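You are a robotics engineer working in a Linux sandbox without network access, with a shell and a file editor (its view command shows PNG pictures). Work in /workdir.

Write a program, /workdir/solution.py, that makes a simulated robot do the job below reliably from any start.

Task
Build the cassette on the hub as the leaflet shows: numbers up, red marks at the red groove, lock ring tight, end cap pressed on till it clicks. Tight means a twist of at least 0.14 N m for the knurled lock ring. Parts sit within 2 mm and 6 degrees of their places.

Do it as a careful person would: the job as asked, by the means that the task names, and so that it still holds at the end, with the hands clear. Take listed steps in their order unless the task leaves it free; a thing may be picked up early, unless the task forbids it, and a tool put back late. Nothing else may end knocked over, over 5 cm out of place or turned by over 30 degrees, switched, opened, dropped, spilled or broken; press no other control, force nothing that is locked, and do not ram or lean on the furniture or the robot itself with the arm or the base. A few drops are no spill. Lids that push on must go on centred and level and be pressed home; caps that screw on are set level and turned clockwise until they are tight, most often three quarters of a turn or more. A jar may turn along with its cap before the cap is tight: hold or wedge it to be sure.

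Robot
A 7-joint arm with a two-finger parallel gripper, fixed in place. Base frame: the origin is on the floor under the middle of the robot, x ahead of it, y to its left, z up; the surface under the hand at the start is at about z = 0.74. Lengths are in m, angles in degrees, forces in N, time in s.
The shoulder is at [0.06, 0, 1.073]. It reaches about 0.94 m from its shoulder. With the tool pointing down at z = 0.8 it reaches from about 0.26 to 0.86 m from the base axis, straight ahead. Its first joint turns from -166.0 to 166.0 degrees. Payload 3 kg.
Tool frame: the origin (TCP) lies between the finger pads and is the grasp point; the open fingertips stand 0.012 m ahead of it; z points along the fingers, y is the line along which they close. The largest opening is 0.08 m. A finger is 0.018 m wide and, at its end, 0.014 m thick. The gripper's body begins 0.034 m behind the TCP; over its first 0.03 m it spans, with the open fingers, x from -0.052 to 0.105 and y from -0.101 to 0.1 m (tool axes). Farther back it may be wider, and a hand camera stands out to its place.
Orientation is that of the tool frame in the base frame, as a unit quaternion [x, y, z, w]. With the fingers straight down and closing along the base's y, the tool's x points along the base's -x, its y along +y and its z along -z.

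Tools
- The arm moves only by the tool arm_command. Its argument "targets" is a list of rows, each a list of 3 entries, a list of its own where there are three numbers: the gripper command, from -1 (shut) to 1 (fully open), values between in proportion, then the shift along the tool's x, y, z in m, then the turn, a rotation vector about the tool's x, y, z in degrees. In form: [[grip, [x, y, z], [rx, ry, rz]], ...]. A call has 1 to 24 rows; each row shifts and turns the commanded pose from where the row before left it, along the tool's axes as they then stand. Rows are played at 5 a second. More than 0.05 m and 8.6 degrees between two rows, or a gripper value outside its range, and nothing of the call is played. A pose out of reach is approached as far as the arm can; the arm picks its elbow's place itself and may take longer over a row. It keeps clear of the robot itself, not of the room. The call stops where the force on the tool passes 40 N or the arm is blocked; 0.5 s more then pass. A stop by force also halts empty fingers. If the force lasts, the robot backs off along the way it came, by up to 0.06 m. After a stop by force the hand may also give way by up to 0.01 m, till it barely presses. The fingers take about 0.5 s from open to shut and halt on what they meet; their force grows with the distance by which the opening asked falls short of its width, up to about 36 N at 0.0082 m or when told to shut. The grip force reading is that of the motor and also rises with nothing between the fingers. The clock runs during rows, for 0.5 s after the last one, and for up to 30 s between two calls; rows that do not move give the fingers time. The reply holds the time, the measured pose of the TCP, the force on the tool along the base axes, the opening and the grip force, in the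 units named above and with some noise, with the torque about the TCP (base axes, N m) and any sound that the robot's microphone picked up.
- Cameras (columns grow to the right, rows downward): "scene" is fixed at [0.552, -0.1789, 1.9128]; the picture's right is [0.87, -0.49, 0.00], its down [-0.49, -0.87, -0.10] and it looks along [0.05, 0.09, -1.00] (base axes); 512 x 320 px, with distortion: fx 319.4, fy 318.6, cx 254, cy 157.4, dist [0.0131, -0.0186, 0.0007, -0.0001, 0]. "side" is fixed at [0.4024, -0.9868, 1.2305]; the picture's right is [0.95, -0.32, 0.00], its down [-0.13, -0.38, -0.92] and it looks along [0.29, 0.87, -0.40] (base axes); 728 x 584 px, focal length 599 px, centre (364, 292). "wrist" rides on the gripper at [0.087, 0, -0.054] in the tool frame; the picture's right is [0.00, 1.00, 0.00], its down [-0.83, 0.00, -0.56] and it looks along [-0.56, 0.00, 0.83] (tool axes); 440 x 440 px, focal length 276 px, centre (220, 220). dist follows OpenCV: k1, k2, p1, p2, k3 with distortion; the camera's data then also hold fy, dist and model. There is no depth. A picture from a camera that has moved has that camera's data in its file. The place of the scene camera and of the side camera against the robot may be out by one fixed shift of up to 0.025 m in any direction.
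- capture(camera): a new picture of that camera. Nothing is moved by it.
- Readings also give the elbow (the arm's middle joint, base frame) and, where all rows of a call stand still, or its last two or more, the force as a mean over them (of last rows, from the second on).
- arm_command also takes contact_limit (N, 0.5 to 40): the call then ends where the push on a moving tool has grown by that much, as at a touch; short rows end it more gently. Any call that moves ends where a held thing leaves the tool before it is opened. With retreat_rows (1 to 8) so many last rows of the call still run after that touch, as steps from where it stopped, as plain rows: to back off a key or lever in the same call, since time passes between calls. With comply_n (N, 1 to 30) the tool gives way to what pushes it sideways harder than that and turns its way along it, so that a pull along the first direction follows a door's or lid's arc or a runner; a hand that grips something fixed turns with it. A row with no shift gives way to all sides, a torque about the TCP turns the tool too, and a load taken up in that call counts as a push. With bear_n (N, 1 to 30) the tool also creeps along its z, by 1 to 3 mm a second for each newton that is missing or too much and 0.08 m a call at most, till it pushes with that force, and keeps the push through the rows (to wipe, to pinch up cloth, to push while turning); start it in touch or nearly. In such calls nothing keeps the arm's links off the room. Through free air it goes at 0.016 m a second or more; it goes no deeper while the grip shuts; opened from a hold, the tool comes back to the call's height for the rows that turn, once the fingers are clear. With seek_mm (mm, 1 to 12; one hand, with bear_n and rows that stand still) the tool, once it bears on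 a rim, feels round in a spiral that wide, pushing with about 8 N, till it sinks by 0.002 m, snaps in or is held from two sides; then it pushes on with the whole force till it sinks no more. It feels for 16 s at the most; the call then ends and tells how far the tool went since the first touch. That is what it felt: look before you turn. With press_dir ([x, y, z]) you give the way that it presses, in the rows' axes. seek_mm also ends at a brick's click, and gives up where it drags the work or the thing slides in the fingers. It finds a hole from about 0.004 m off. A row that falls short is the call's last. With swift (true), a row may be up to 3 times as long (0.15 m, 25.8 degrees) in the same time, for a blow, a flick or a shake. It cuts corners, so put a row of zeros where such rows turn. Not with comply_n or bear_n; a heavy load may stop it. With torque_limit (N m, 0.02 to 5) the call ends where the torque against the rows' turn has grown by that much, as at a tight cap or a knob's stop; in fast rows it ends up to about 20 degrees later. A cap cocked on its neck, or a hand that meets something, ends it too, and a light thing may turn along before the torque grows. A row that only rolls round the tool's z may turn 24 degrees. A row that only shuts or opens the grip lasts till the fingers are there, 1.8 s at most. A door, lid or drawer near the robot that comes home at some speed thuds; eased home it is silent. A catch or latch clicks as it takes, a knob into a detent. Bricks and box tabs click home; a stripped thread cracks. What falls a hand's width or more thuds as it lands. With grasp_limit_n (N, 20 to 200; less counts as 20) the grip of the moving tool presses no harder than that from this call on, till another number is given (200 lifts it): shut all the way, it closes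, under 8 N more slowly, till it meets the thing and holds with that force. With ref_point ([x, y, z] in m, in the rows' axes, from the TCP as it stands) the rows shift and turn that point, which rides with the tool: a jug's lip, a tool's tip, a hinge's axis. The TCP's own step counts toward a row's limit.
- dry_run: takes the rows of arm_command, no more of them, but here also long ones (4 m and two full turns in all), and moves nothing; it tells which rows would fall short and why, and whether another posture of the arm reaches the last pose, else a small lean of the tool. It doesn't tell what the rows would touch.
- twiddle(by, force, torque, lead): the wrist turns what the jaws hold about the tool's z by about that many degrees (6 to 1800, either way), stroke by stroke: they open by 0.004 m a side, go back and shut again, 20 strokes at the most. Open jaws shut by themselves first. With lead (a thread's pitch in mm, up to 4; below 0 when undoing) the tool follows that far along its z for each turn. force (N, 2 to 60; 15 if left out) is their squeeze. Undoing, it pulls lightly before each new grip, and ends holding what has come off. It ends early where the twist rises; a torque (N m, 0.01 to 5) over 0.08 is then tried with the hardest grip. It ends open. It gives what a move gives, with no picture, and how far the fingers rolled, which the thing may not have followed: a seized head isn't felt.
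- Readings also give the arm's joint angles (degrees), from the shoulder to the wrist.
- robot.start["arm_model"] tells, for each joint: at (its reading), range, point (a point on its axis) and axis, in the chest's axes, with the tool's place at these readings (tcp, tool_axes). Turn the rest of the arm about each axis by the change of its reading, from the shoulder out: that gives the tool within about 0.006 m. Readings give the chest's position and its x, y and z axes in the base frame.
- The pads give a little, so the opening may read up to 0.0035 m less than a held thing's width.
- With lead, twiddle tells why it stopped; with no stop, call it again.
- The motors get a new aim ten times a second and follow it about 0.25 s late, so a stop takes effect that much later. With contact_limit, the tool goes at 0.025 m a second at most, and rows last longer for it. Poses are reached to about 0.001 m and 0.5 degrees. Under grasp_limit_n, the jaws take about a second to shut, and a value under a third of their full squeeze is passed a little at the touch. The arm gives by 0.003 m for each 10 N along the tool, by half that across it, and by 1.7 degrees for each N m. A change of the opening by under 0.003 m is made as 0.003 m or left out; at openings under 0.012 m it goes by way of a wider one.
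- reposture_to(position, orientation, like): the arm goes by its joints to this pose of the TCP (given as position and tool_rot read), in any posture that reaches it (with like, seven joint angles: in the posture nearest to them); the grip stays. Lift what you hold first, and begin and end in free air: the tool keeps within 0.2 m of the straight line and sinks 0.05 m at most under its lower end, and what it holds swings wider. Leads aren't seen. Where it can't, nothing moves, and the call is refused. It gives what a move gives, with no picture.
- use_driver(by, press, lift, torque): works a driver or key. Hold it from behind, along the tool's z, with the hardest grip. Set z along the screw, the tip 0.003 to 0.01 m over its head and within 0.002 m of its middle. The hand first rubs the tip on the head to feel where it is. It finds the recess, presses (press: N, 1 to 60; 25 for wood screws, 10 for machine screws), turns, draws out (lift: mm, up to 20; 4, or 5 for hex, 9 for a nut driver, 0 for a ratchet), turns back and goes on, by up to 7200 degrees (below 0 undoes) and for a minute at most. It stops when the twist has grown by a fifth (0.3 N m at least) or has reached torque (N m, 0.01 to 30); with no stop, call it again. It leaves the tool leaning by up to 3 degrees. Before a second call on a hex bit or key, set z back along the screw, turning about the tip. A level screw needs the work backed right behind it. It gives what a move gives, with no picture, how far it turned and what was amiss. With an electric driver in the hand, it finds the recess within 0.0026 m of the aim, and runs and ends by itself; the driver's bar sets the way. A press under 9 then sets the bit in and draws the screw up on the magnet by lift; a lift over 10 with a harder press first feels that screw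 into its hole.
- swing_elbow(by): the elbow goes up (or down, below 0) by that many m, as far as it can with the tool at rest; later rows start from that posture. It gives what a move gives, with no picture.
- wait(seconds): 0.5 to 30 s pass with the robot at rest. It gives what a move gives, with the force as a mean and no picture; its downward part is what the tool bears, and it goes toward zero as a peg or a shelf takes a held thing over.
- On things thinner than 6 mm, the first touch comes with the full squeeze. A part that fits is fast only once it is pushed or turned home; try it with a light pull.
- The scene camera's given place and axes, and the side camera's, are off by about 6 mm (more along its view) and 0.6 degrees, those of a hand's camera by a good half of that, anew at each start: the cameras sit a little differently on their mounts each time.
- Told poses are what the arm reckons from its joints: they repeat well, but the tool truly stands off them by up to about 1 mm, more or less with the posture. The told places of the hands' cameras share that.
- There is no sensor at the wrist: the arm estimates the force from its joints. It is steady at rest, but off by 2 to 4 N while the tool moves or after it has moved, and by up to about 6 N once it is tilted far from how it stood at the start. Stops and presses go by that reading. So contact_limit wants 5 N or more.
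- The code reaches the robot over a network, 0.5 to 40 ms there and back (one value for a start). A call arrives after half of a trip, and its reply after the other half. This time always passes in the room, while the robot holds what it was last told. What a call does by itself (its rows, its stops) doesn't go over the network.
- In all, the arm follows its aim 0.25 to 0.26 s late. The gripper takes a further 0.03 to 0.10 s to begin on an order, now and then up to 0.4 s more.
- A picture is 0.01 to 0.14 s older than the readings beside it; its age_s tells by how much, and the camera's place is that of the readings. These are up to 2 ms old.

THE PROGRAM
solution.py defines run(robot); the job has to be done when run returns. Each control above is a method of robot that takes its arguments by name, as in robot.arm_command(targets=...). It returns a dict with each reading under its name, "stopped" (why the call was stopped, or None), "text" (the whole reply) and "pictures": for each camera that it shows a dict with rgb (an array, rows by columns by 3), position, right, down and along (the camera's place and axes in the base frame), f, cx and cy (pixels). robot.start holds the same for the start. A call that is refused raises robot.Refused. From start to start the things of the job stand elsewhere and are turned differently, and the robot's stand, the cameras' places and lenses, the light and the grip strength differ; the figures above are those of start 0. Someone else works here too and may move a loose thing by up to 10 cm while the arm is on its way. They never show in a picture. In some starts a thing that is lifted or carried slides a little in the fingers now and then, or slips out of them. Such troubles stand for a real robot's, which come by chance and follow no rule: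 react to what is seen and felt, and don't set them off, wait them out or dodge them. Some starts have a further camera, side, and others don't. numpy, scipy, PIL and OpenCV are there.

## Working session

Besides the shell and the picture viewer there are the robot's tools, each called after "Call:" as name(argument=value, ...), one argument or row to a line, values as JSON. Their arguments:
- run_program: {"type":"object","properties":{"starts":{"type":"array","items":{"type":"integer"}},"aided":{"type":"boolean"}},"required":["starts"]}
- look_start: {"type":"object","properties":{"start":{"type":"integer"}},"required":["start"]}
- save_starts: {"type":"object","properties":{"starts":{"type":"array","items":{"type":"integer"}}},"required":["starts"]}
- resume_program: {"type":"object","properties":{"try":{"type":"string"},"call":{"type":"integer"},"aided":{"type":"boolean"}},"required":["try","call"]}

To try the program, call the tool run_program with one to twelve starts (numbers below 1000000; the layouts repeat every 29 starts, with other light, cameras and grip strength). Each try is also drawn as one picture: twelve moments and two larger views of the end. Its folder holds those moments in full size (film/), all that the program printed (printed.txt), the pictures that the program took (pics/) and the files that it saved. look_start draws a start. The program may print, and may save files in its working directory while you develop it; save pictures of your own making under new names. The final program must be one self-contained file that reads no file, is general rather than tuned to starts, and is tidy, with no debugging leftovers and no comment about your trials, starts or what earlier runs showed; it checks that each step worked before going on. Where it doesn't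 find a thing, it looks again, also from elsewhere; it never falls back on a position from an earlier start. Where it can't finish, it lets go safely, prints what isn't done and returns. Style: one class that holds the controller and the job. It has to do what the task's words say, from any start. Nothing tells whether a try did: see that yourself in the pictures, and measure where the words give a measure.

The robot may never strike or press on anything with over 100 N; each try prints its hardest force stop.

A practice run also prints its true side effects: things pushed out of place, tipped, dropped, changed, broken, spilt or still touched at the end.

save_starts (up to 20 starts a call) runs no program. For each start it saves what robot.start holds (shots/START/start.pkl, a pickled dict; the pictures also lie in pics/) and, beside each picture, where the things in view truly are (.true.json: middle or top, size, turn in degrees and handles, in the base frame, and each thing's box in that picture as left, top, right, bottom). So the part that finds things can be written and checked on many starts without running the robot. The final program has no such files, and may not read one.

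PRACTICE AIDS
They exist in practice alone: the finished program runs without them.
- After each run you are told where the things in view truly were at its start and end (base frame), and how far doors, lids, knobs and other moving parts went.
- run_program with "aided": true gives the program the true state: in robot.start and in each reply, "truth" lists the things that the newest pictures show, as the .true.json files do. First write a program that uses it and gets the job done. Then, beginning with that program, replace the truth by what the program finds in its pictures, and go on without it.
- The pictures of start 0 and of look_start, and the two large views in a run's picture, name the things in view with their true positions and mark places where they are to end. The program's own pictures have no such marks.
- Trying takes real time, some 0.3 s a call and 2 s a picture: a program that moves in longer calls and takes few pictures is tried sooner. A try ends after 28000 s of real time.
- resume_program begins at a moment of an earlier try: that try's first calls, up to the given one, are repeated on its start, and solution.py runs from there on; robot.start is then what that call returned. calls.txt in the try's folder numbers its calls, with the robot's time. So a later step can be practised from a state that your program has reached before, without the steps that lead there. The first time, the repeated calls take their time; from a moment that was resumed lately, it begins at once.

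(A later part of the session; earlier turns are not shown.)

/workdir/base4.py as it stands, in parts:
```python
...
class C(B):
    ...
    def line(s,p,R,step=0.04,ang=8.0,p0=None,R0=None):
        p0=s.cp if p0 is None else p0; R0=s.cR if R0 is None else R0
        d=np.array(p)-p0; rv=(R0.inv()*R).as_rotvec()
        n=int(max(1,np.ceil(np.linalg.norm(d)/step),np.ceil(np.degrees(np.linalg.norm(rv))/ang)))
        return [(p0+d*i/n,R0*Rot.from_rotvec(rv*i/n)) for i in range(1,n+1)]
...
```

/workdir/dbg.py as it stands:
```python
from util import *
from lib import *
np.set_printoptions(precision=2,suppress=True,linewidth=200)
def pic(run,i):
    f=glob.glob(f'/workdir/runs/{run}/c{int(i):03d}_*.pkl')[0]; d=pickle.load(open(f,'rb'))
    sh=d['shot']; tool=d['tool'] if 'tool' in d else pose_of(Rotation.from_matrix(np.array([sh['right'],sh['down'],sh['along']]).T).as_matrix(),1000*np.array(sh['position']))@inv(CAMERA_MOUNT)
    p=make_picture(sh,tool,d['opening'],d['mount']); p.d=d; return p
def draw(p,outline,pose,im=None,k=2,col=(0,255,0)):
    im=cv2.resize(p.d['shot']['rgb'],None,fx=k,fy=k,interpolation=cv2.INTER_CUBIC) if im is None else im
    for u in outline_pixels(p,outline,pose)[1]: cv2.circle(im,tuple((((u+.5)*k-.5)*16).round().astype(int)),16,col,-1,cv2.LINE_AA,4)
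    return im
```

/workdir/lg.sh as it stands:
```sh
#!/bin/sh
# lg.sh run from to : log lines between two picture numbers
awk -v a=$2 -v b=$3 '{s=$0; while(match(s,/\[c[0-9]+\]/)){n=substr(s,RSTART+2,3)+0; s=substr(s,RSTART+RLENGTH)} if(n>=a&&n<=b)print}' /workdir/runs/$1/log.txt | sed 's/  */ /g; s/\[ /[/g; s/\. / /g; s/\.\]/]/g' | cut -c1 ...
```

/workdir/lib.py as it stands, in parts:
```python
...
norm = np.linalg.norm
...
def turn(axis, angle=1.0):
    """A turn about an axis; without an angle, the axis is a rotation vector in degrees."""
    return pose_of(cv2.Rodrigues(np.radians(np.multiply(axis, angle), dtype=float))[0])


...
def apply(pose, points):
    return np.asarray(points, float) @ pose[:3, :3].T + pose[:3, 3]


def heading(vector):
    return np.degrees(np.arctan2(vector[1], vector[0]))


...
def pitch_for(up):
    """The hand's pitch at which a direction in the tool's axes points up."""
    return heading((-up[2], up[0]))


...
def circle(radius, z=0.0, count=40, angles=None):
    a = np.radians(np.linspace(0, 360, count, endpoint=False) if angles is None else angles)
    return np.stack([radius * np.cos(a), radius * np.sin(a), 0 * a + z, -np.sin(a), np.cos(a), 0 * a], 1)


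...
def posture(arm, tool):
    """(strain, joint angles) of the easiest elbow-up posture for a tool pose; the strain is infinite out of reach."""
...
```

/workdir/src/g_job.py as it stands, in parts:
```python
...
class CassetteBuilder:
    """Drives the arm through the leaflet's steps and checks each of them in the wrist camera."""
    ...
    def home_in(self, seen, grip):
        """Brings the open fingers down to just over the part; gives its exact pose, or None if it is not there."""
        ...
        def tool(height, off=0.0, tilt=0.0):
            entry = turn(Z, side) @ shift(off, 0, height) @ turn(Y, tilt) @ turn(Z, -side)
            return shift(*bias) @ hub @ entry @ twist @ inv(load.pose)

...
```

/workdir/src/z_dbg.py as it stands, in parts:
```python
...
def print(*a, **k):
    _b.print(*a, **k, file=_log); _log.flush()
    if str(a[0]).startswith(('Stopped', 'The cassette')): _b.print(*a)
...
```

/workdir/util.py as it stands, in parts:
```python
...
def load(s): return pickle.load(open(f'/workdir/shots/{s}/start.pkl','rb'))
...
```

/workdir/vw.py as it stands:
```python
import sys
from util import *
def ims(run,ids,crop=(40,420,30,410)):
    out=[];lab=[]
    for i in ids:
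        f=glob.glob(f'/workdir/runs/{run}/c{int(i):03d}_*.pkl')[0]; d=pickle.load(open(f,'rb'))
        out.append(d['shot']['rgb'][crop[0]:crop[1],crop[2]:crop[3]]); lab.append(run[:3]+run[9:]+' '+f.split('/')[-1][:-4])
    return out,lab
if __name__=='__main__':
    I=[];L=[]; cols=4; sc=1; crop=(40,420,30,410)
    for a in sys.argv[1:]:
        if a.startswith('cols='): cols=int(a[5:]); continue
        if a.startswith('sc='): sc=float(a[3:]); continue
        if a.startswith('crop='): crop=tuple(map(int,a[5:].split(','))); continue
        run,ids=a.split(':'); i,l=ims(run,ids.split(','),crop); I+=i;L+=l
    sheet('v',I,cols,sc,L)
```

View /workdir/tmp/v.png

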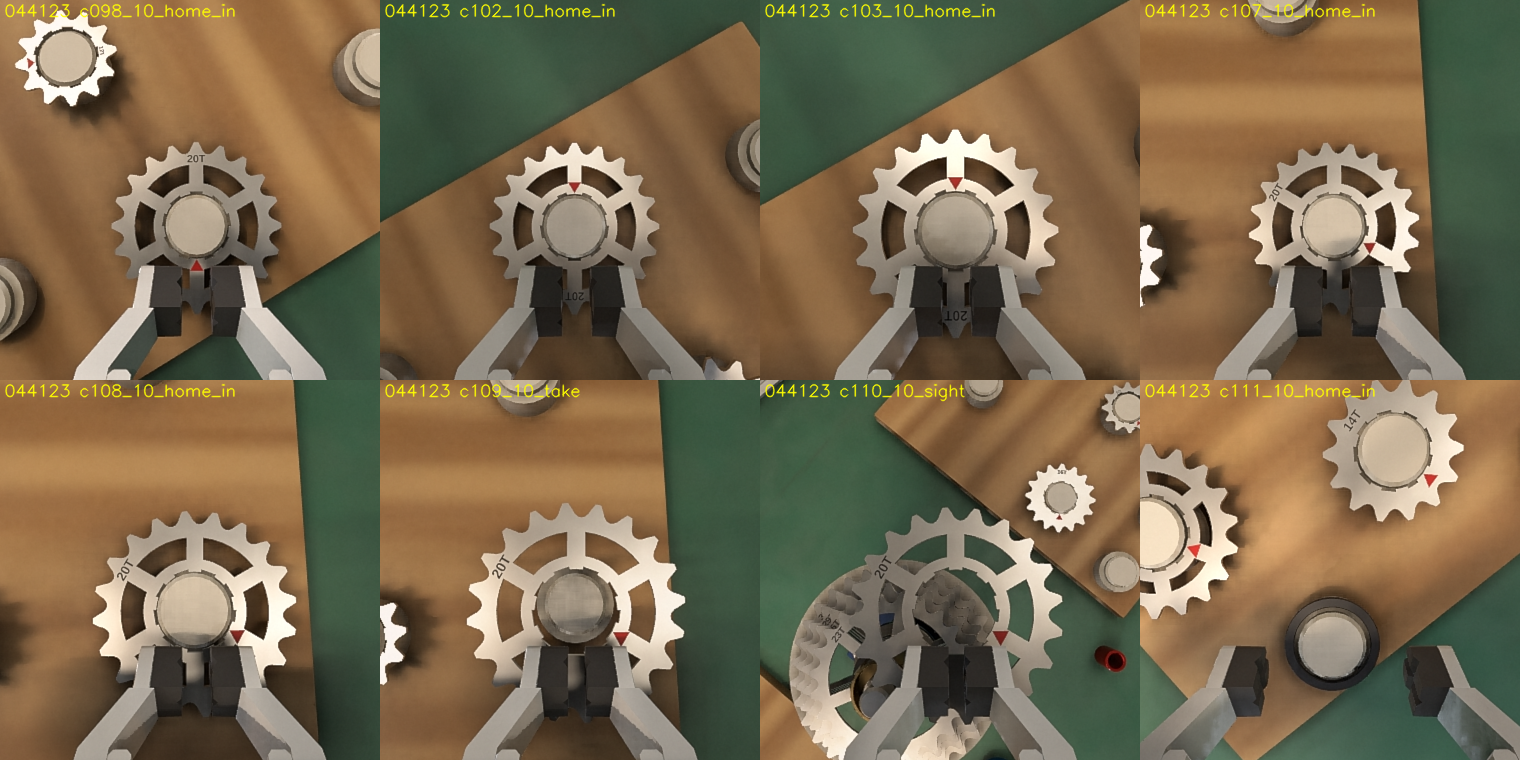

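```bash
cd /workdir && python3 - <<'EOF'
from dbg import *
for i in (108,109,110):
    p=pic('044_start123',i); print(i,p.tool[:3,3].round(1),'yaw',heading(-p.tool[:3,0]).round(),'pitch',pitch_for(p.tool[2,:3]).round(),np.round(p.d['joints']))
print(p.d['hub'][:3,3])
S=load(0); print(S['arm_model']['range'])
for r,i in (('044_start119',49),('044_start119',50),('044_start120',46),('044_start120',47)):
    p=pic(r,i); print(r,i,p.tool[:3,3].round(1),'yaw',heading(-p.tool[:3,0]).round(),'pitch',pitch_for(p.tool[2,:3]).round(),np.round(p.d['joints']),p.d['hub'][:3,3].round())
print(S['arm_model']); print(S['text'][:600] if 'text' in S else S.keys())
EOF
grep -n "capture" runs/044_start123/calls.txt | sed -n '110,111p'; awk '$1>=420 && $1<=445' runs/044_start123/calls.txt | cut -c1-150; grep -B3 -A3 "blocked" runs/036_start108/log.txt | cut -c1-200 | head -30
```

```text
108 [ 607.8 -421.2  785.9] yaw 176.0 pitch 40.0 [-44.  45.   8. 101.  88.  16.  61.]
109 [ 606.7 -420.2  810.2] yaw 176.0 pitch 40.0 [-43.  41.   7. 104.  86.  17.  64.]
110 [633.6 -39.4 938.6] yaw 127.0 pitch 38.0 [ 44.  39. -42.  99. 164. -33.  77.]
[649.67  -0.36 889.48]
[[-164.0, 164.0], [-99.0, 99.0], [-164.0, 164.0], [6.0, 174.0], [-164.0, 164.0], [-33.0, 179.0], [-209.0, 119.0]]
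044_start119 49 [ 719.1 -401.4  801.8] yaw 80.0 pitch 30.0 [-24.  58.  -5.  72. -35.  47. -82.] [ 600. -200.  889.]
044_start119 50 [ 720.7 -401.6  784.6] yaw 80.0 pitch 30.0 [-23.  60.  -5.  70. -35.  46. -82.] [ 600. -200.  889.]
044_start120 46 [ 730.2 -334.1  804.9] yaw 95.0 pitch 30.0 [-19.  51.  -5.  85. -40.  36. -86.] [ 600. -150.  889.]
044_start120 47 [ 732.6 -335.   804.1] yaw 95.0 pitch 30.0 [-19.  52.  -5.  84. -40.  36. -86.] [ 600. -150.  889.]
{'at': [27.92, -13.07, 0.92, 120.07, 0.19, 72.97, 28.8], 'range': [[-164.0, 164.0], [-99.0, 99.0], [-164.0, 164.0], [6.0, 174.0], [-164.0, 164.0], [-33.0, 179.0], [-209.0, 119.0]], 'point': [[0.06, 0.0, 0.0], [0.06, 0.0, 0.0], [-0.0031, -0.0335, 0.3078], [0.0673, 0.0053, 0.3265], [0.4102, 0.1938, 0.2931], [0.4102, 0.1938, 0.2931], [0.4874, 0.2361, 0.1861]], 'axis': [[0.0, 0.0, 1.0], [-0.4682, 0.8836, 0.0], [-0.1998, -0.1059, 0.9741], [-0.4819, 0.8762, -0.0036], [0.8384, 0.4599, -0.2925], [-0.4811, 0.8767, -0.0004], [0.0006, -0.0002, -1.0]], 'slides': [False, False, False, False, False, False, False], 'tcp': [0.4875, 0.2361, 0.0861], 'tool_axes': [[-1.0, 0.0007, -0.0006], [0.0007, 1.0, -0.0002], [0.0006, -0.0002, -1.0]]}
clock: 0.0
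position: [0.4873, 0.2361, 1.1591]
tool_rot: [0.0, 1.0, 0.0, 0.0]
ft_force: [0.0, 0.0, 0.0]
ft_torque: [0.0, 0.0, 0.0]
opening: 0.0799
finger_force: 0.1
joint angles: [27.9, -13.1, 0.9, 120.1, 0.2, 73.0, 28.8]
elbow: [0.0668, 0.005, 1.399]
chest position: [-0.0001, 0.0001, 1.073]
chest axes: [[1.0, 0.0, 0.0], [0.0, 1.0, 0.0], [0.0, 0.0, 1.0]]
390:390 569.2 s capture
392:392 573.6 s capture
420 617.7 s arm_command
421 620.2 s reposture_to
422 622.1 s arm_command
423 622.1 s capture
424 622.9 s arm_command
425 623.0 s capture
426 625.5 s arm_command
427 626.9 s arm_command
428 628.2 s arm_command
429 629.1 s arm_command
430 629.1 s capture
431 633.5 s arm_command
432 633.5 s capture
433 635.2 s arm_command
434 635.2 s capture
435 639.5 s arm_command
436 639.5 s capture
437 641.2 s arm_command
438 642.6 s arm_command
439 642.6 s capture
440 644.6 s arm_command
441 645.8 s arm_command
442 647.7 s reposture_to
443 649.7 s arm_command
444 649.7 s capture
445 650.4 s arm_command
    seat [0.5 0.3 0.2] [ 0. -0. -0.] sc 0.58 False
      [c126]      [c127]    INSPECT [650. -50. 886.] -> [649.3 -50.  883.9] lean 17 sc 0.58 False
      [c128]    hunches [(880, 4, 742, 0.9), (538, 94, 743, 0.83), (687, -60, 756, 0.7)]
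      [c129]    STOP stopped in row 5: the arm was blocked; the commanded pose is now the measur [823.4 -38.6 819. ] [2.7, 1.5, 1.7]
      [c130]    INSPECT [880.   4. 742.] -> [881.9   5.3 742.3] lean 2 sc 0.64 True
  grip spacer cost 1.81 #26/18 room 28 117.5 yaw 161 pitch 30
      [c131]      [c132]    hover [882.1   5.1 744.8] d [ 0.2 -0.1  2.5] [ 0.3 -0.2  0.9] lean 1.7 sc 0.56 0.57
--
  grip spacer cost 1.98 #23/18 room 18 60.2 yaw 100 pitch 30
      [c142]    not at hover
      [c143]    hunches [(895, -42, 741, 0.89), (863, -33, 783, 0.52), (615, -101, 742, 0.47)]
      [c144]    STOP stopped in row 5: the arm was blocked; the commanded pose is now the measur [833.2 -82.2 816.6] [2.1, 0.9, 1.2]
      [c145]    INSPECT [895. -42. 741.] -> [895.8 -41.6 744.6] lean 7 sc 0.59 True
  grip spacer cost 2.29 #47/18 room 21 116.5 yaw -141 pitch 43
      [c146]      [c147]    hover [895.9 -41.5 742.3] d [ 0.   0.1 -2.2] [ 0.1 -0.4 -0.2] lean 4.9 sc 0.58 0.53
      [c148]    hunches [(896, -41, 742, 0.7)]
      [c149]    STOP stopped in row 5: the arm was blocked (hand on something outside); the comm [835.5 -81.4 816.4] [3.9, 0.3, 0.3]
      [c150]    INSPECT [896. -41. 742.] -> [895.8 -41.2 745.2] lean 7 sc 0.62 True
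  grip spacer cost 2.24 #8/18 room 35 126.6 yaw 160 pitch 30
      [c151]    not at hover
      [c152]    hunches [(896, -41, 743, 0.69)]
      [c153]    STOP stopped in row 5: the arm was blocked (hand on something outside); the comm [837.8 -81.5 818.4] [3.9, 0.6, 1.9]
      [c154]    INSPECT [896. -41. 743.] -> [896.  -41.2 743. ] lean 6 sc 0.62 True
  grip spacer cost 2.35 #47/18 room 18 116.0 yaw -141 pitch 43
      [c155]      [c156]    hover [895.9 -41.4 742.5] d [-0.1 -0.2 -0.4] [-0.1 -0.4 -0.2] lean 3.8 sc 0.59 0.54
      [c157]    hunches [(897, -41, 743, 0.7)]
      [c158]    STOP stopped in row 5: the arm was blocked; the commanded pose is now the measur [835.6 -81.3 817. ] [3.2, -0.2, 0.3]
      [c159]    INSPECT [897. -41. 743.] -> [896.  -41.1 744.4] lean 6 sc 0.62 True
  grip spacer cost 2.36 #47/18 room 19 116.3 yaw -142 pitch 43
      [c160]      [c161]    hover [896.  -41.4 742.7] d [ 0.  -0.3 -1.7] [-0.1 -0.1 -0.6] lean 3.8 sc 0.59 0.53
```

```bash
cd /workdir && cat > t7.py <<'EOF'
from dbg import *
class R: start=load(0)
b=CassetteBuilder(R)
def pts(j):
    pose,P=np.eye(4),[]
    for axis,point,change in zip(b.arm.axes,b.arm.points,np.array(j)-b.arm.at):
        P.append(apply(pose,point)); J=turn(axis,change); J[:3,3]=point-J[:3,:3]@point; pose=pose@J
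    return np.array(P)
rows=[]
for f in sorted(glob.glob('runs/04[4]*/c*home_in.pkl')+glob.glob('runs/036*/c*home_in.pkl')):
    d=pickle.load(open(f,'rb'))
    if 'joints' not in d: continue
    P=pts(d['joints']); s=np.linspace(0,1,40); line=P[3]+(P[4]-P[3])*s[:,None]; top=d['hub'][:3,3]+Z*15
    dist=norm(line-top,axis=1); k=dist.argmin()
    pj=posture(b.arm,d['tool'])[1]
    if pj is not None: P2=pts(pj); d2=norm(P2[3]+(P2[4]-P2[3])*s[:,None]-top,axis=1).min()
    else: d2=-1
    rows.append((dist[k],f[5:30],s[k].round(2),(line[k]-top).round(),d['tool'][2,3].round(),np.round(d['joints']),round(d2)))
for r in sorted(rows,key=lambda r:r[0])[:24]: print('%.0f'%r[0],*r[1:])
EOF
python3 t7.py
```

```text
52 036_start108/c156_13_home 0.82 [ 22. -12.  45.] 763.0 [-8. 72.  4. 56. 47. 34. 97.] 53
52 036_start108/c147_13_home 0.82 [ 23. -12.  45.] 763.0 [ -8.  72.   4.  56.  44.  35. 100.] 54
54 036_start108/c161_13_home 0.82 [ 24. -17.  46.] 764.0 [-9. 73.  5. 55. 46. 36. 98.] 55
59 036_start108/c137_13_home 0.85 [22. 29. 46.] 762.0 [-5. 68.  5. 64. 47. 30. 99.] 63
69 036_start108/c132_13_home 0.87 [21. 55. 35.] 764.0 [   2.   66.   -3.   68.  -27.   20. -135.] 66
72 036_start108/c155_13_home 0.85 [ 32. -13.  63.] 785.0 [-7. 69.  3. 58. 46. 36. 99.] 73
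73 036_start110/c013_00_home 1.0 [ 8.  0. 72.] 771.0 [ -1.  48.   2.  92.  -2.  39. -38.] 73
74 036_start108/c146_13_home 0.85 [ 32. -13.  65.] 786.0 [ -8.  69.   4.  58.  44.  35. 101.] 74
75 036_start108/c160_13_home 0.85 [ 33. -18.  65.] 788.0 [ -8.  69.   4.  57.  45.  37. 100.] 76
78 036_start108/c136_13_home 0.87 [31. 28. 66.] 787.0 [ -5.  65.   5.  66.  46.  31. 101.] 80
79 036_start108/c151_13_home 0.85 [35. 27. 66.] 784.0 [  -2.   69.    0.   58.  -16.   32. -151.] 79
84 036_start108/c131_13_home 0.9 [32. 58. 51.] 784.0 [   2.   64.   -2.   69.  -27.   22. -137.] 83
89 036_start110/c012_00_home 1.0 [ 4.  4. 89.] 789.0 [  0.  46.   0.  94.  -4.  39. -36.] 89
109 036_start108/c041_02_home 0.77 [ 18. -45.  98.] 786.0 [ -8.  72.  -2.  46. -32.  65. -74.] 110
116 044_start122/c044_02_home 0.85 [ 22. -61.  96.] 785.0 [-23.  63.  -3.  64. -35.  53. -77.] 117
116 044_start115/c040_02_home 0.77 [ 16. -63.  97.] 787.0 [-10.  73.  -1.  46. -32.  64. -76.] 117
117 044_start119/c050_02_home 0.87 [ 13. -74.  90.] 785.0 [-23.  60.  -5.  70. -35.  46. -82.] 120
121 044_start121/c043_02_home 0.77 [ 22. -38. 113.] 786.0 [-22.  68.  -2.  52. -26.  75. -55.] 122
125 036_start109/c040_02_home 0.74 [ 18. -65. 106.] 786.0 [-20.  68.  -2.  54. -33.  60. -76.] 127
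129 036_start108/c040_02_home 0.79 [ 26. -47. 117.] 808.0 [ -8.  69.  -1.  50. -32.  66. -74.] 129
129 044_start119/c049_02_home 0.9 [ 18. -78. 101.] 802.0 [-24.  58.  -5.  72. -35.  47. -82.] 132
129 036_start107/c044_02_home 0.72 [ 27. -58. 112.] 786.0 [-14.  68.  -3.  54. -31.  63. -71.] 131
130 044_start122/c043_02_home 0.87 [ 27. -64. 109.] 803.0 [-23.  60.  -3.  67. -35.  54. -78.] 131
130 044_start120/c047_02_home 0.97 [ 27. -92.  87.] 804.0 [-19.  52.  -5.  84. -40.  36. -86.] 133
```

```bash
cd /workdir && ./lg.sh 044_start117 274 350 190
```

```text
 [c274] held [0.3 -0.1 -0.2] [-0 -0.1 -0 ] sc [0.9 0.9] op 38.5
 HEARD thud
 INJECT lock ring [536 15 924]
 LOST lock ring [536 15 924]
 [c275] hunches [(558, -83, 755, 0.86), (550, -73, 787, 0.67)]
 [c276] [c277] INSPECT [558 -83 755] -> [558.3 -84 740.4] lean 179 sc 0.76 True
 NOGRIP lock ring 0
 DRAG [558 -84 740] [-42 15 0] 0 cost inf
 [c278] hunches [(556, -84, 758, 0.8)]
 [c279] [c280] INSPECT [556 -84 758] -> [558.2 -84 740.7] lean 180 sc 0.76 True
 NOGRIP lock ring 0
 DRAG [558 -84 741] [-42 15 0] 1 cost 2.8
 tool [567 -131 760] yaw -150 pitch 30 60 2.5
 STOP stopped in row 4: the force on the tool changed by as much as was asked; th [567.1 -129.8 772.4] [0.0, 1.3, 1.2]
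 [c281] dragged [-40.2 13 0 ] 9.9 [7.7, -2.5, 3.3]
 [c282] [c283] hunches [(529, -70, 753, 0.88)]
 no posture
 [c284] [c285] INSPECT [529 -70 753] -> [530 -69.1 747.6] lean 2 sc 0.72 True
 NOGRIP lock ring 0
 DRAG [530 -69 748] [-44 -8 0] 20 cost 1.8
 tool [484 -68 767] yaw 75 pitch -15 60 2.5
 STOP stopped in row 8: the force on the tool changed by as much as was asked; th [484.5 -68.6 772.6] [-0.9, 0.0, 3.0]
 [c286] dragged [-43.7 -7.5 1.2] 3.6 [2.8, 0.6, 5.1]
 [c287] [c288] hunches [(487, -78, 752, 0.89)]
 [c289] [c290] INSPECT [487 -78 752] -> [487.9 -77.4 739.8] lean 179 sc 0.81 True
 grip lock ring cost 14.95 depth 9.7 room 8 14.7 yaw -99 pitch -150
 [c291] spot [380 -129 740] room 110.0
 [c292] [c293] hover [487.3 -77.5 740 ] d [-0.6 -0.1 0.1] [0 -0 0.1] lean 179.2 sc 0.81 0.76
 down [0.2 0 0.6] F [-0.3, 0.1, 0.4]
 op 38.4 34.8
 [c294] held [-0.1 0 0.3] [-0.1 -0.1 0 ] sc [0.79 0.79] op 38.4
 FLIP [380 -129 864] yaw 90 pitch 29 -95 -150 cost 2.8
 [c295] [c296] [c297] hunches [(378, -101, 755, 0.9), (579, 37, 754, 0.55)]
 [c298] [c299] INSPECT [378 -101 755] -> [380 -100.4 739.5] lean 178 sc 0.80 True
 grip lock ring cost 13.61 depth 13.2 room 11 28.6 yaw -24 pitch -135
 [c300] spot [360 -119 740] room 114.0
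 [c301] [c302] hover [380 -100.1 739.6] d [-0 0.3 0 ] [0.2 0.3 -0.1] lean 177.5 sc 0.80 0.70
 down [0.1 0.4 0.4] F [-1.5, 0.2, 1.3]
 op 37.9 34.6
 [c303] held [0.4 0.4 -0.4] [0.1 1 -0 ] sc [0.7 0.69] op 37.9
 FLIP [360 -119 846] yaw 75 pitch 43 -81 -136 cost 2.4
 [c304] [c305] [c306] hunches [(318, -163, 749, 0.91), (593, -44, 754, 0.55)]
 [c307] [c308] INSPECT [318 -163 749] -> [318.2 -161.7 739.1] lean 178 sc 0.82 True
 grip lock ring cost 13.58 depth 13.2 room 12 113.1 yaw -32 pitch -135
 [c309] spot [320 -169 740] room 120.0
 [c310] [c311] hover [318.1 -161.7 739.2] d [-0.1 0.1 0.2] [0.2 -0.1 -0.1] lean 177.8 sc 0.82 0.76
 down [0.1 0.5 0.6] F [-1.0, -0.2, 0.7]
 op 37.2 27.8
 [c312] held [-0.3 0.4 0.2] [-0.1 -0.3 -0 ] sc [0.73 0.71] op 37.2
 FLIP [320 -169 843] yaw 60 pitch 43 -79 -134 cost 2.6
 [c313] [c314] [c315] hunches [(565, -5, 754, 0.55), (281, -200, 754, 0.55)]
 [c316] [c317] INSPECT [565 -5 754] -> [595.4 2.1 741.9] lean 162 sc 0.14 True
 [c318] [c319] INSPECT [281 -200 754] -> [281.3 -204 738.7] lean 178 sc 0.85 True
 grip lock ring cost 13.57 depth 13.2 room 12 153.9 yaw -54 pitch -135
 [c320] spot [310 -199 740] room 110.0
 [c321] [c322] hover [281.2 -203.5 739.2] d [-0.1 0.5 0.5] [0 -0 0.4] lean 178.0 sc 0.85 0.74
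 down [-0.1 -0.3 0.9] F [-1.4, 1.8, 5.1]
 op 38.4 29.2
 [c323] held [0 -0.3 0.8] [0.2 -0.9 0 ] sc [0.74 0.74] op 38.4
 FLIP [310 -199 843] yaw 60 pitch 43 -79 -134 cost 2.5
 INJECT lock ring [317 -187 800]
 LOST lock ring [317 -187 800]
Stopped: the lock ring is not tight 
* end cap 1881.0
 [c324] hunches [(433, -18, 765, 0.91), (720, 11, 754, 0.55)]
 [c325] [c326] INSPECT [433 -18 765] -> [433.9 -17.6 760 ] lean 1 sc 0.92 True
 grip end cap cost 0.56 depth 10.0 room 28 60.5 yaw 45 pitch -0
 [c327] [c328] hover [434.7 -17.2 760.2] d [0.8 0.4 0.2] [0.3 -0 0.1] lean 0.0 sc 0.92 0.92
 down [0.7 0.8 0.4] F [0.4, 1.1, -0.8]
 op 18.4 21.4
 [c329] held [0.1 0.7 0.3] [-0 -0.2 0 ] sc [0.95 0.95] op 18.4
 [c330] held [-0 0 0] [-0 -0 0] sc [0.92 0.92] op 18.4
 axis [-2.6 0.1]
 HEARD thud
 INJECT end cap [597 1 928]
 LOST end cap [598 1 928]
 cap [-0.4 0.3 37.7] 36.2 [0.2, 1.3, -0.6] False
 [c331] [c332] INSPECT [601 1 902] -> [508.9 0.9 742.9] lean 97 sc 0.58 True
 NOGRIP end cap 0
 DRAG [509 1 743] [-42 -15 0] 26 cost 2.5
 tool [479 -26 762] yaw 150 pitch 43 60 2.5
 STOP stopped in row 4: the force on the tool changed by as much as was asked; th [478.8 -25.3 776.5] [0.5, 1.2, 3.3]
 [c333] dragged [-42.1 -15.9 -0.4] 12.4 [2.1, 3.5, -1.5]
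 [c334] [c335] hunches [(516, 24, 754, 0.55), (670, 1, 754, 0.55)]
 [c336] [c337] INSPECT [516 24 754] -> [528.4 23 749.2] lean 88 sc 0.84 True
 NOGRIP end cap 0
 DRAG [508 27 749] [-45 0 0] 31 cost 2.2
 tool [476 21 768] yaw 120 pitch 43 60 2.5
 STOP stopped in row 7: the force on the tool changed by as much as was asked; th [476 20.9 775.3] [0.2, 2.8, -0.4]
 [c338] dragged [-44.9 -0.1 0.1] 4.3 [1.7, 3.1, -0.8]
 [c339] [c340] hunches [(513, 26, 786, 0.61), (671, -17, 754, 0.55)]
 [c341] [c342] INSPECT [513 26 786] -> [509.4 25.7 748.2] lean 90 sc 0.85 True
 NOGRIP end cap 0
 DRAG [509 26 748] [-34 29 0] 17 cost 3.0
 tool [507 32 763] yaw -150 pitch 50 0 2.5
 STOP stopped in row 5: the force on the tool changed by as much as was asked; th [506.9 32 773.6] [-1.1, 2.2, 2.2]
 [c343] dragged [-34.8 28.7 -0.5] 8.3 [0.5, 0.6, -0.8]
 [c344] [c345] hunches [(497, 28, 762, 0.91), (670, -14, 754, 0.55)]
 [c346] [c347] INSPECT [497 28 762] -> [497.7 28.1 759.5] lean 1 sc 0.90 True
 grip end cap cost 3.19 depth 13.6 room 7 10.8 yaw 124 pitch 42
 [c348] [c349] hover [497.3 28.3 761.6] d [-0.4 0.2 2.1] [0.1 0 -0.1] lean 0.0 sc 0.89 0.90
 down [-0.7 0.4 0.2] F [1.7, 2.9, -0.3]
 op 19.5 27.6
 [c350] held [0 0.3 -0.2] [-0.3 0.3 0 ] sc [0.91 0.92] op 19.5
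```

```bash
cd /workdir && ./lg.sh 044_start120 14 33 170; ./lg.sh 044_start120 207 222 170; python3 vw.py 044_start120:21,24,25,26,27,28,31,209,210,212,214,217 sc=0.9
```

```text
 [c013] [c014] INSPECT [595 -220 763] -> [597 -220.3 763.2] lean 2 sc 0.90 True
 [c015] spot [475 -257 740] room 64.0
 grip end cap cost 4.07 depth 11.4 room 7 4.8 yaw 82 pitch -20
 [c016] [c017] hover [596.9 -220.3 760.6] d [-0.1 0 -2.6] [0.2 0.6 -0.2] lean 1.1 sc 0.76 0.73
 down [0.1 -0.1 -0 ] F [0.8, -0.4, 0.3]
 op 19.5 25.0
 [c018] held [3.9 0 -2.3] [0.6 13.1 -0 ] sc [0.65 0.73] op 19.5
 INJECT end cap [475 -257 773]
 LOST end cap [475 -257 773]
 [c019] hunches [(559, -258, 754, 0.55), (667, -110, 754, 0.55), (548, -256, 786, 0.51), (535, -253, 819, 0.49)]
 [c020] [c021] INSPECT [559 -258 754] -> [558.7 -268.3 748.2] lean 91 sc 0.66 True
 [c022] spot [455 -227 740] room 98.0
 grip end cap cost 8.02 depth 19.2 room 23 26.5 yaw 69 pitch 90
 [c023] spot [455 -227 740] room 98.0
 [c024] [c025] hover [559.1 -266.9 747.7] d [0.4 1.4 -0.5] [0 0.2 0 ] lean 92.5 sc 0.66 0.68
 down [-0.1 -0.2 -0.1] F [0.5, -1.1, 0.5]
 op 18.3 18.9
 [c026] held [2.3 -0.2 0.9] [0.1 3.1 -0 ] sc [0.62 0.71] op 18.3
 FLIP [455 -227 772] yaw -255 pitch -3 64 87 cost 2.3
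 [c027] [c028] [c029] hunches [(449, -208, 754, 0.55)]
 [c030] [c031] INSPECT [449 -208 754] -> [453.1 -218.3 749.6] lean 85 sc 0.72 True
* spoke guard 188.0
 grip spoke guard cost 0.30 depth 6.0 room 43 96.7 yaw 47 pitch 30
 [c032] [c033] hover [648.2 218.2 765.3] d [0.2 2.5 -0.9] [-0 0.3 0.3] lean 0.0 sc 0.98 0.97
 down [-0.1 -0.2 0.4] F [-2.7, -1.5, -1.4]
 op 11.2 30.6
 [c206] [c207] INSPECT [449 -208 754] -> [452.7 -218.2 749.4] lean 86 sc 0.74 True
 NOGRIP end cap 0
 DRAG [453 -218 749] [-34 -29 0] 40 cost 1.5
 tool [439 -220 763] yaw -0 pitch 15 0 2.5
 STOP stopped in row 7: the force on the tool changed by as much as was asked; th [439.5 -220.5 770.1] [-0.5, -1.8, 1.5]
 [c208] dragged [-34 -28.8 -0 ] 4.3 [0.1, -1.3, 0.7]
 [c209] [c210] hunches [(451, -208, 754, 0.55)]
 [c211] [c212] INSPECT [451 -208 754] -> [454.2 -218.5 750 ] lean 86 sc 0.74 True
 NOGRIP end cap 0
 DRAG [454 -219 750] [-8 -44 0] 40 cost 1.5
 tool [411 -216 769] yaw 90 pitch -15 60 2.5
 STOP stopped in row 7: the force on the tool changed by as much as was asked; th [411.3 -216.8 777.3] [-0.3, -1.4, 3.5]
 [c213] dragged [-8.1 -44 -0.9] 5.9 [-0.1, -0.3, -1.0]
 [c214] [c215] hunches [(450, -227, 772, 0.88)]
 [c216] [c217] INSPECT [450 -227 772] -> [453 -228.8 760.6] lean 1 sc 0.86 True
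 grip end cap cost 0.13 depth 10.0 room 31 53.0 yaw 0 pitch -0
 [c218] [c219] hover [454.6 -228.3 758.8] d [1.7 0.5 -1.8] [0.8 0 -0.4] lean 0.0 sc 0.84 0.85
 down [-0.3 -0.1 0.3] F [-1.7, -0.7, 1.4]
 op 18.6 18.6
 [c220] held [0.2 -0.1 0.6] [-0.1 0.2 0 ] sc [0.88 0.88] op 18.6
 [c221] held [-0.4 -0.1 0.2] [0 -0.1 0 ] sc [0.85 0.85] op 18.6
 axis [-0.6 -0.4]
 HEARD snap
 cap [1.3 1.1 22.1] 16.7 [-1.6, 2.9, 14.1] True
 [c222] seat [1.2 0.6 0.2] [-0 -0.1 -0 ] sc 0.70 True
The cassette run ends, failed steps: 0
```

View /workdir/tmp/v.png

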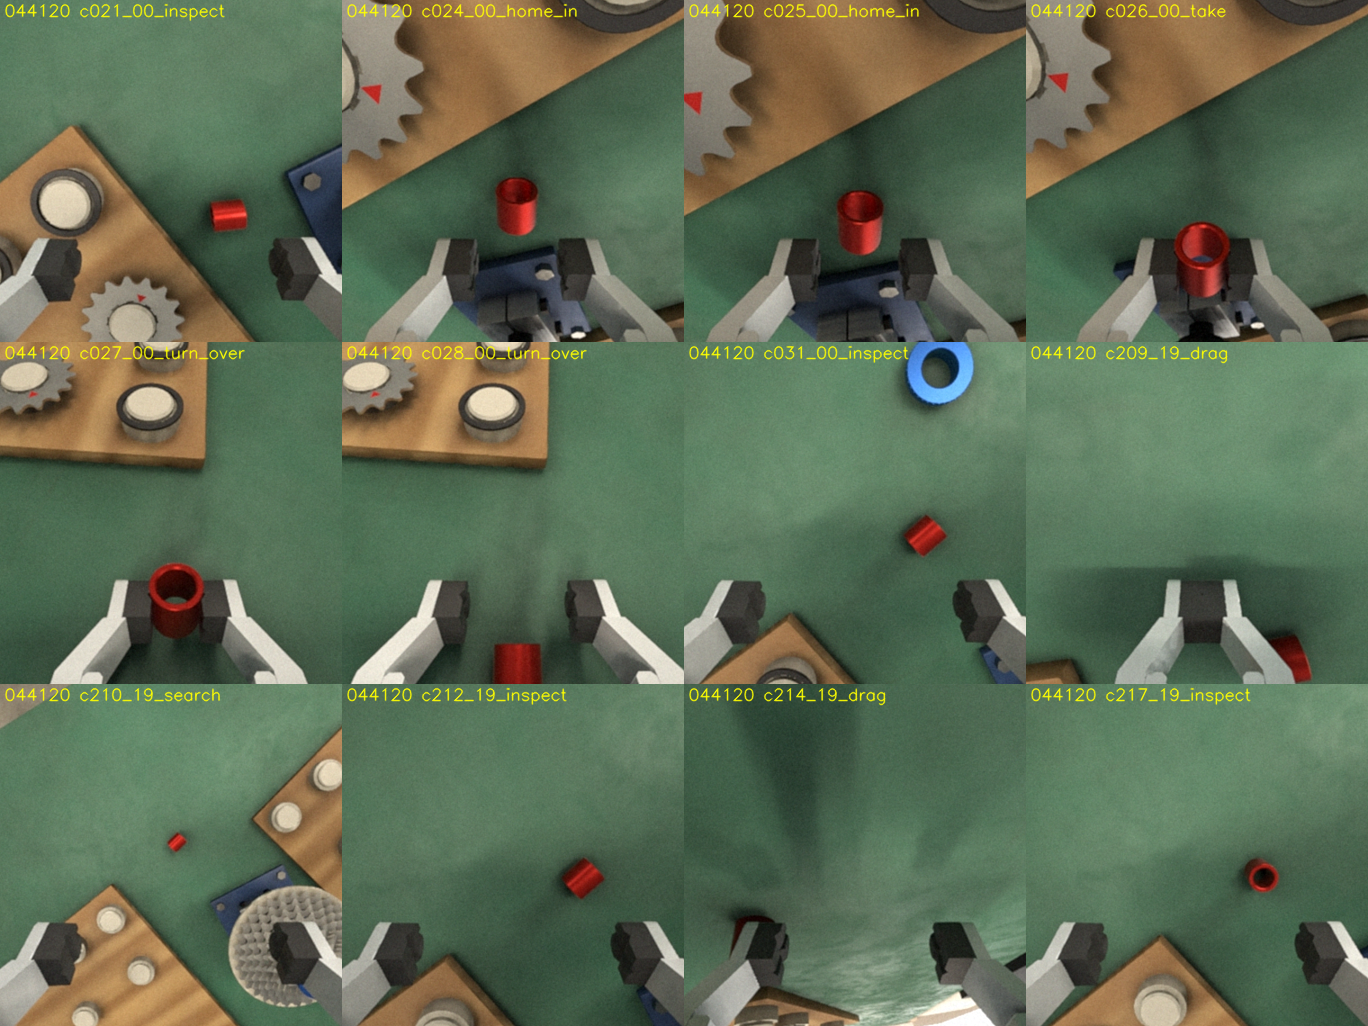

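```bash
cd /workdir && for s in 116 117 121; do grep -B5 -A4 "passed its limit" runs/044_start$s/log.txt | sed 's/  */ /g' | cut -c1-190; echo; done; grep -h -B1 -A2 "no posture" runs/044_start1{13,17,20,21}/log.txt | sed 's/  */ /g' | cut -c1-140 | head -50; grep -c "CARRY\|REFUSED" runs/044*/log.txt | tr '\n' ' '
```

```text
 [c149] [c150] hunches [(511, 7, 740, 0.77)]
 [c151] [c152] INSPECT [511. 7. 740.] -> [510.8 8. 742.4] lean 0 sc 0.84 True
 grip spacer cost 4.37 depth 2.9 room 10 22.5 yaw -80 pitch 2
 [c153] [c154] hover [511.8 8.5 742.5] d [1. 0.5 0.1] [0.3 0.3 0.1] lean 0.0 sc 0.79 0.74
 down [-0.1 -0.3 0.8] F [1.1, 0.0, 2.2]
 STOP stopped in row 2: the force on the tool passed its limit at 40 N (the readi [511.1 7.8 752.6] [2.3, -0.5, -0.5]
 op 41.4 30.0
 [c155] held [ 0.2 -0.8 0.2] [-0.3 -0.1 -0. ] sc [0.93 0.93] op 41.3
 [c156] held [-0.1 -0. 0.1] [-0.1 0. 0. ] sc [0.82 0.81] op 41.3
 sight [-0.3 -0.3 26.4] [ 0.2 0.2 -0.2] hub [-0.1 0. ] q 0.53 e [0.1 0.3 0.1] F [2.8, -0.6, 0.3]

 [c215] hunches [(475, -82, 742, 0.87)]
 [c216] [c217] INSPECT [475. -82. 742.] -> [476.2 -81. 741.7] lean 1 sc 0.87 True
 grip spacer cost 3.37 depth 2.9 room 18 18.9 yaw 1 pitch 2
 [c218] [c219] hover [475.1 -81. 742.9] d [-1.1 0. 1.2] [ 0.2 0.1 -0.4] lean 0.0 sc 0.77 0.73
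 down [0. 0.3 0.6] F [0.2, 1.0, 0.0]
 STOP stopped in row 1: the force on the tool passed its limit at 40 N (the readi [475.5 -80.4 752.9] [0.2, 1.8, 1.5]
 op 41.7 27.3
 [c220] held [ 0.1 0.4 -0.2] [ 0. -0.1 0. ] sc [0.85 0.85] op 41.5
 [c221] held [ 0.1 0. -0. ] [-0. 0. 0.] sc [0.9 0.9] op 41.5
 sight [ 0.2 -0.1 26. ] [-0.3 -0.1 -0.1] hub [ 0.2 -0.1] q 0.15 e [-0.1 -0.1 -0.2] F [0.1, 0.6, 0.3]

 [c107] hunches [(567, -38, 754, 0.92)]
 [c108] [c109] INSPECT [567. -38. 754.] -> [567.8 -37.3 755.9] lean 1 sc 0.87 True
 grip spacer cost 3.07 depth 2.9 room 23 6.3 yaw -40 pitch 2
 [c110] [c111] hover [566.8 -36.9 755. ] d [-1. 0.4 -1. ] [-0.4 0.4 -0.7] lean 0.0 sc 0.91 0.87
 down [0.7 0.1 0.5] F [-0.6, -0.1, 1.3]
 STOP stopped in row 1: the force on the tool passed its limit at 40 N (the readi [567.8 -36.4 764.8] [0.4, 0.0, 1.3]
 op 46.0 1.8
 take failed op 46.0
 [c112] hunches [(569, -38, 753, 0.92), (660, -306, 752, 0.34)]
 [c113] [c114] INSPECT [569. -38. 753.] -> [568.4 -37. 755.6] lean 1 sc 0.89 True

 PUSH [ 600. -149.9 886.8] 8.827815721215345
 no posture
 [c084] [c085] [c086] seat [ 0.8 -1.1 -0.2] [ 0.3 -0. -0.3] sc 0.17 True
 seat [ 1.6 -1.3 0.2] [-0.3 0.6 0.2] sc 0.15 True
--
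 PUSH [ 599.8 -150.1 887.1] 8.947002326244508
 no posture
 [c089] [c090] [c091] seat [ 0.1 -0.1 -4. ] [-0.1 -0.1 -0.3] sc 0.18 True
 seat [ 1.8 -2.2 1.9] [-0.2 0.1 0.2] sc 0.13 True
--
 [c282] [c283] hunches [(529, -70, 753, 0.88)]
 no posture
 [c284] [c285] INSPECT [529. -70. 753.] -> [530. -69.1 747.6] lean 2 sc 0.72 True
 NOGRIP lock ring 0
--
 [c048] hunches [(734, -369, 766, 0.36)]
 no posture
 [c049] [c050] INSPECT [ 734. -369. 766.] -> [ 735.2 -369. 764.5] lean 0 sc 0.88 True
 mark [0.31, 0.55] 
--
 [c009] hunches [(520, -218, 756, 0.87), (600, -201, 754, 0.55)]
 no posture
 [c010] [c011] INSPECT [ 520. -218. 756.] -> [ 519.9 -216.9 754.6] lean 0 sc 0.82 True
 [c012] spot [ 455. -269. 740.] room 70.0
--
 [c015] hunches [(520, -218, 758, 0.85), (600, -203, 754, 0.55)]
 no posture
 [c016] [c017] INSPECT [ 520. -218. 758.] -> [ 520.1 -218.3 754.2] lean 1 sc 0.80 True
 [c018] spot [ 455. -269. 740.] room 70.0
--
 [c061] hunches [(750, -48, 770, 0.39)]
 no posture
 [c062] no posture
 [c063] INSPECT [750. -48. 770.] -> [750. -47.5 767.6] lean 14 sc 0.62 True
 mark [0.19, 0.5] 
runs/044_start112/log.txt:0 runs/044_start113/log.txt:0 runs/044_start114/log.txt:0 runs/044_start115/log.txt:0 runs/044_start116/log.txt:0 runs/044_start117/log.txt:0 runs/044_start118/log.txt:0 runs/044_start119/log.txt:0 runs/044_start120/log.txt:1 runs/044_start121/log.txt:0 runs/044_start122/log.txt:0 runs/044_start123/log.txt:0 
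```

```bash
cd /workdir && cat > t7.py <<'EOF'
from dbg import *
class R: start=load(0)
b=CassetteBuilder(R)
def frames(j):
    pose,P,A=np.eye(4),[],[]
    for axis,point,change in zip(b.arm.axes,b.arm.points,np.array(j)-b.arm.at):
        P.append(apply(pose,point)); A.append(pose[:3,:3]@axis); J=turn(axis,change); J[:3,3]=point-J[:3,:3]@point; pose=pose@J
    return np.array(P),np.array(A)
rows=[]
for f in sorted(glob.glob('runs/04[4]*/c*home_in.pkl')+glob.glob('runs/036*/c*home_in.pkl')):
    d=pickle.load(open(f,'rb'))
    if 'joints' not in d: continue
    P,A=frames(d['joints']); top=d['hub'][:3,3]+Z*15
    M=np.array([np.cross(A[5],A[4]),A[5],A[4]]); l=M@(top-P[4])
    g=np.array([M@(q-P[4]) for q in apply(d['hub'],circle(70.5,-38.8)[:,:3])])
    dist=norm([l[0],max(0,abs(l[1])-90),max(l[2],0)])
    rows.append((dist,f[5:25],l.round(),d['tool'][2,3].round(),np.round(d['joints'])))
for r in sorted(rows,key=lambda r:r[0])[:30]: print('%.0f'%r[0],*r[1:])
EOF
python3 t7.py; grep -h "passed its limit" runs/044_start116/calls.txt runs/044_start116/printed.txt | cut -c1-400; grep -n "press\|depth" src/exp2.txt | head
```

```text
15 036_start108/c137_13 [ 15. -66. -45.] 762.0 [-5. 68.  5. 64. 47. 30. 99.]
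29 036_start108/c136_13 [ 29. -80. -31.] 787.0 [ -5.  65.   5.  66.  46.  31. 101.]
46 044_start120/c047_02 [ 26. 128.   7.] 804.0 [-19.  52.  -5.  84. -40.  36. -86.]
47 044_start120/c046_02 [ 26. 127.   9.] 805.0 [-19.  51.  -5.  85. -40.  36. -86.]
49 036_start108/c156_13 [ 49. -44. -59.] 763.0 [-8. 72.  4. 56. 47. 34. 97.]
52 036_start108/c147_13 [ 52. -41. -60.] 763.0 [ -8.  72.   4.  56.  44.  35. 100.]
52 044_start119/c050_02 [ 46. 115. -27.] 785.0 [-23.  60.  -5.  70. -35.  46. -82.]
54 036_start108/c161_13 [ 54. -42. -61.] 764.0 [-9. 73.  5. 55. 46. 36. 98.]
61 044_start123/c037_02 [  2. 151.   6.] 785.0 [ -9.  55.  -4.  80. -36.  50. -69.]
62 036_start108/c155_13 [ 62. -56. -47.] 785.0 [-7. 69.  3. 58. 46. 36. 99.]
63 044_start119/c049_02 [ 54. 123. -16.] 802.0 [-24.  58.  -5.  72. -35.  47. -82.]
65 036_start108/c146_13 [ 65. -55. -46.] 786.0 [ -8.  69.   4.  58.  44.  35. 101.]
67 044_start117/c041_02 [ 48. 137. -14.] 786.0 [ -7.  53.  -2.  82. -38.  52. -64.]
68 036_start108/c160_13 [ 68. -54. -48.] 788.0 [ -8.  69.   4.  57.  45.  37. 100.]
68 044_start122/c044_02 [ 66. 107. -38.] 785.0 [-23.  63.  -3.  64. -35.  53. -77.]
69 044_start115/c040_02 [ 65. 113. -66.] 787.0 [-10.  73.  -1.  46. -32.  64. -76.]
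70 036_start102/c033_02 [-43. 126.  42.] 786.0 [-22.  58.  -2.  75. -40.  44. -81.]
71 044_start123/c036_02 [ 12. 158.  16.] 802.0 [ -9.  53.  -4.  81. -36.  50. -70.]
71 036_start108/c132_13 [ 71. -23. -39.] 764.0 [   2.   66.   -3.   68.  -27.   20. -135.]
73 036_start110/c013_00 [52.  0. 51.] 771.0 [ -1.  48.   2.  92.  -2.  39. -38.]
76 036_start108/c041_02 [ 75.  98. -63.] 786.0 [ -8.  72.  -2.  46. -32.  65. -74.]
78 036_start102/c032_02 [-27. 136.  57.] 809.0 [-22.  55.  -2.  76. -39.  45. -82.]
79 044_start122/c043_02 [ 75. 115. -25.] 803.0 [-23.  60.  -3.  67. -35.  54. -78.]
79 044_start117/c040_02 [ 58. 144.  -3.] 804.0 [ -7.  51.  -2.  83. -38.  52. -65.]
83 044_start115/c039_02 [ 76. 122. -58.] 802.0 [-10.  70.  -1.  48. -33.  64. -76.]
83 036_start109/c040_02 [ 77. 120. -76.] 786.0 [-20.  68.  -2.  54. -33.  60. -76.]
84 044_start121/c079_06 [ 19. 172. -90.] 786.0 [ -33.   72.   -2.   50.  -32.   42. -109.]
87 036_start110/c161_18 [ 83. 100.  21.] 770.0 [ -11.   53.    2.   82.   -2.   44. -173.]
88 036_start108/c131_13 [ 88. -18. -27.] 784.0 [   2.   64.   -2.   69.  -27.   22. -137.]
89 036_start110/c012_00 [60. -1. 65.] 789.0 [  0.  46.   0.  94.  -4.  39. -36.]grep: src/exp2.txt: No such file or directory
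```

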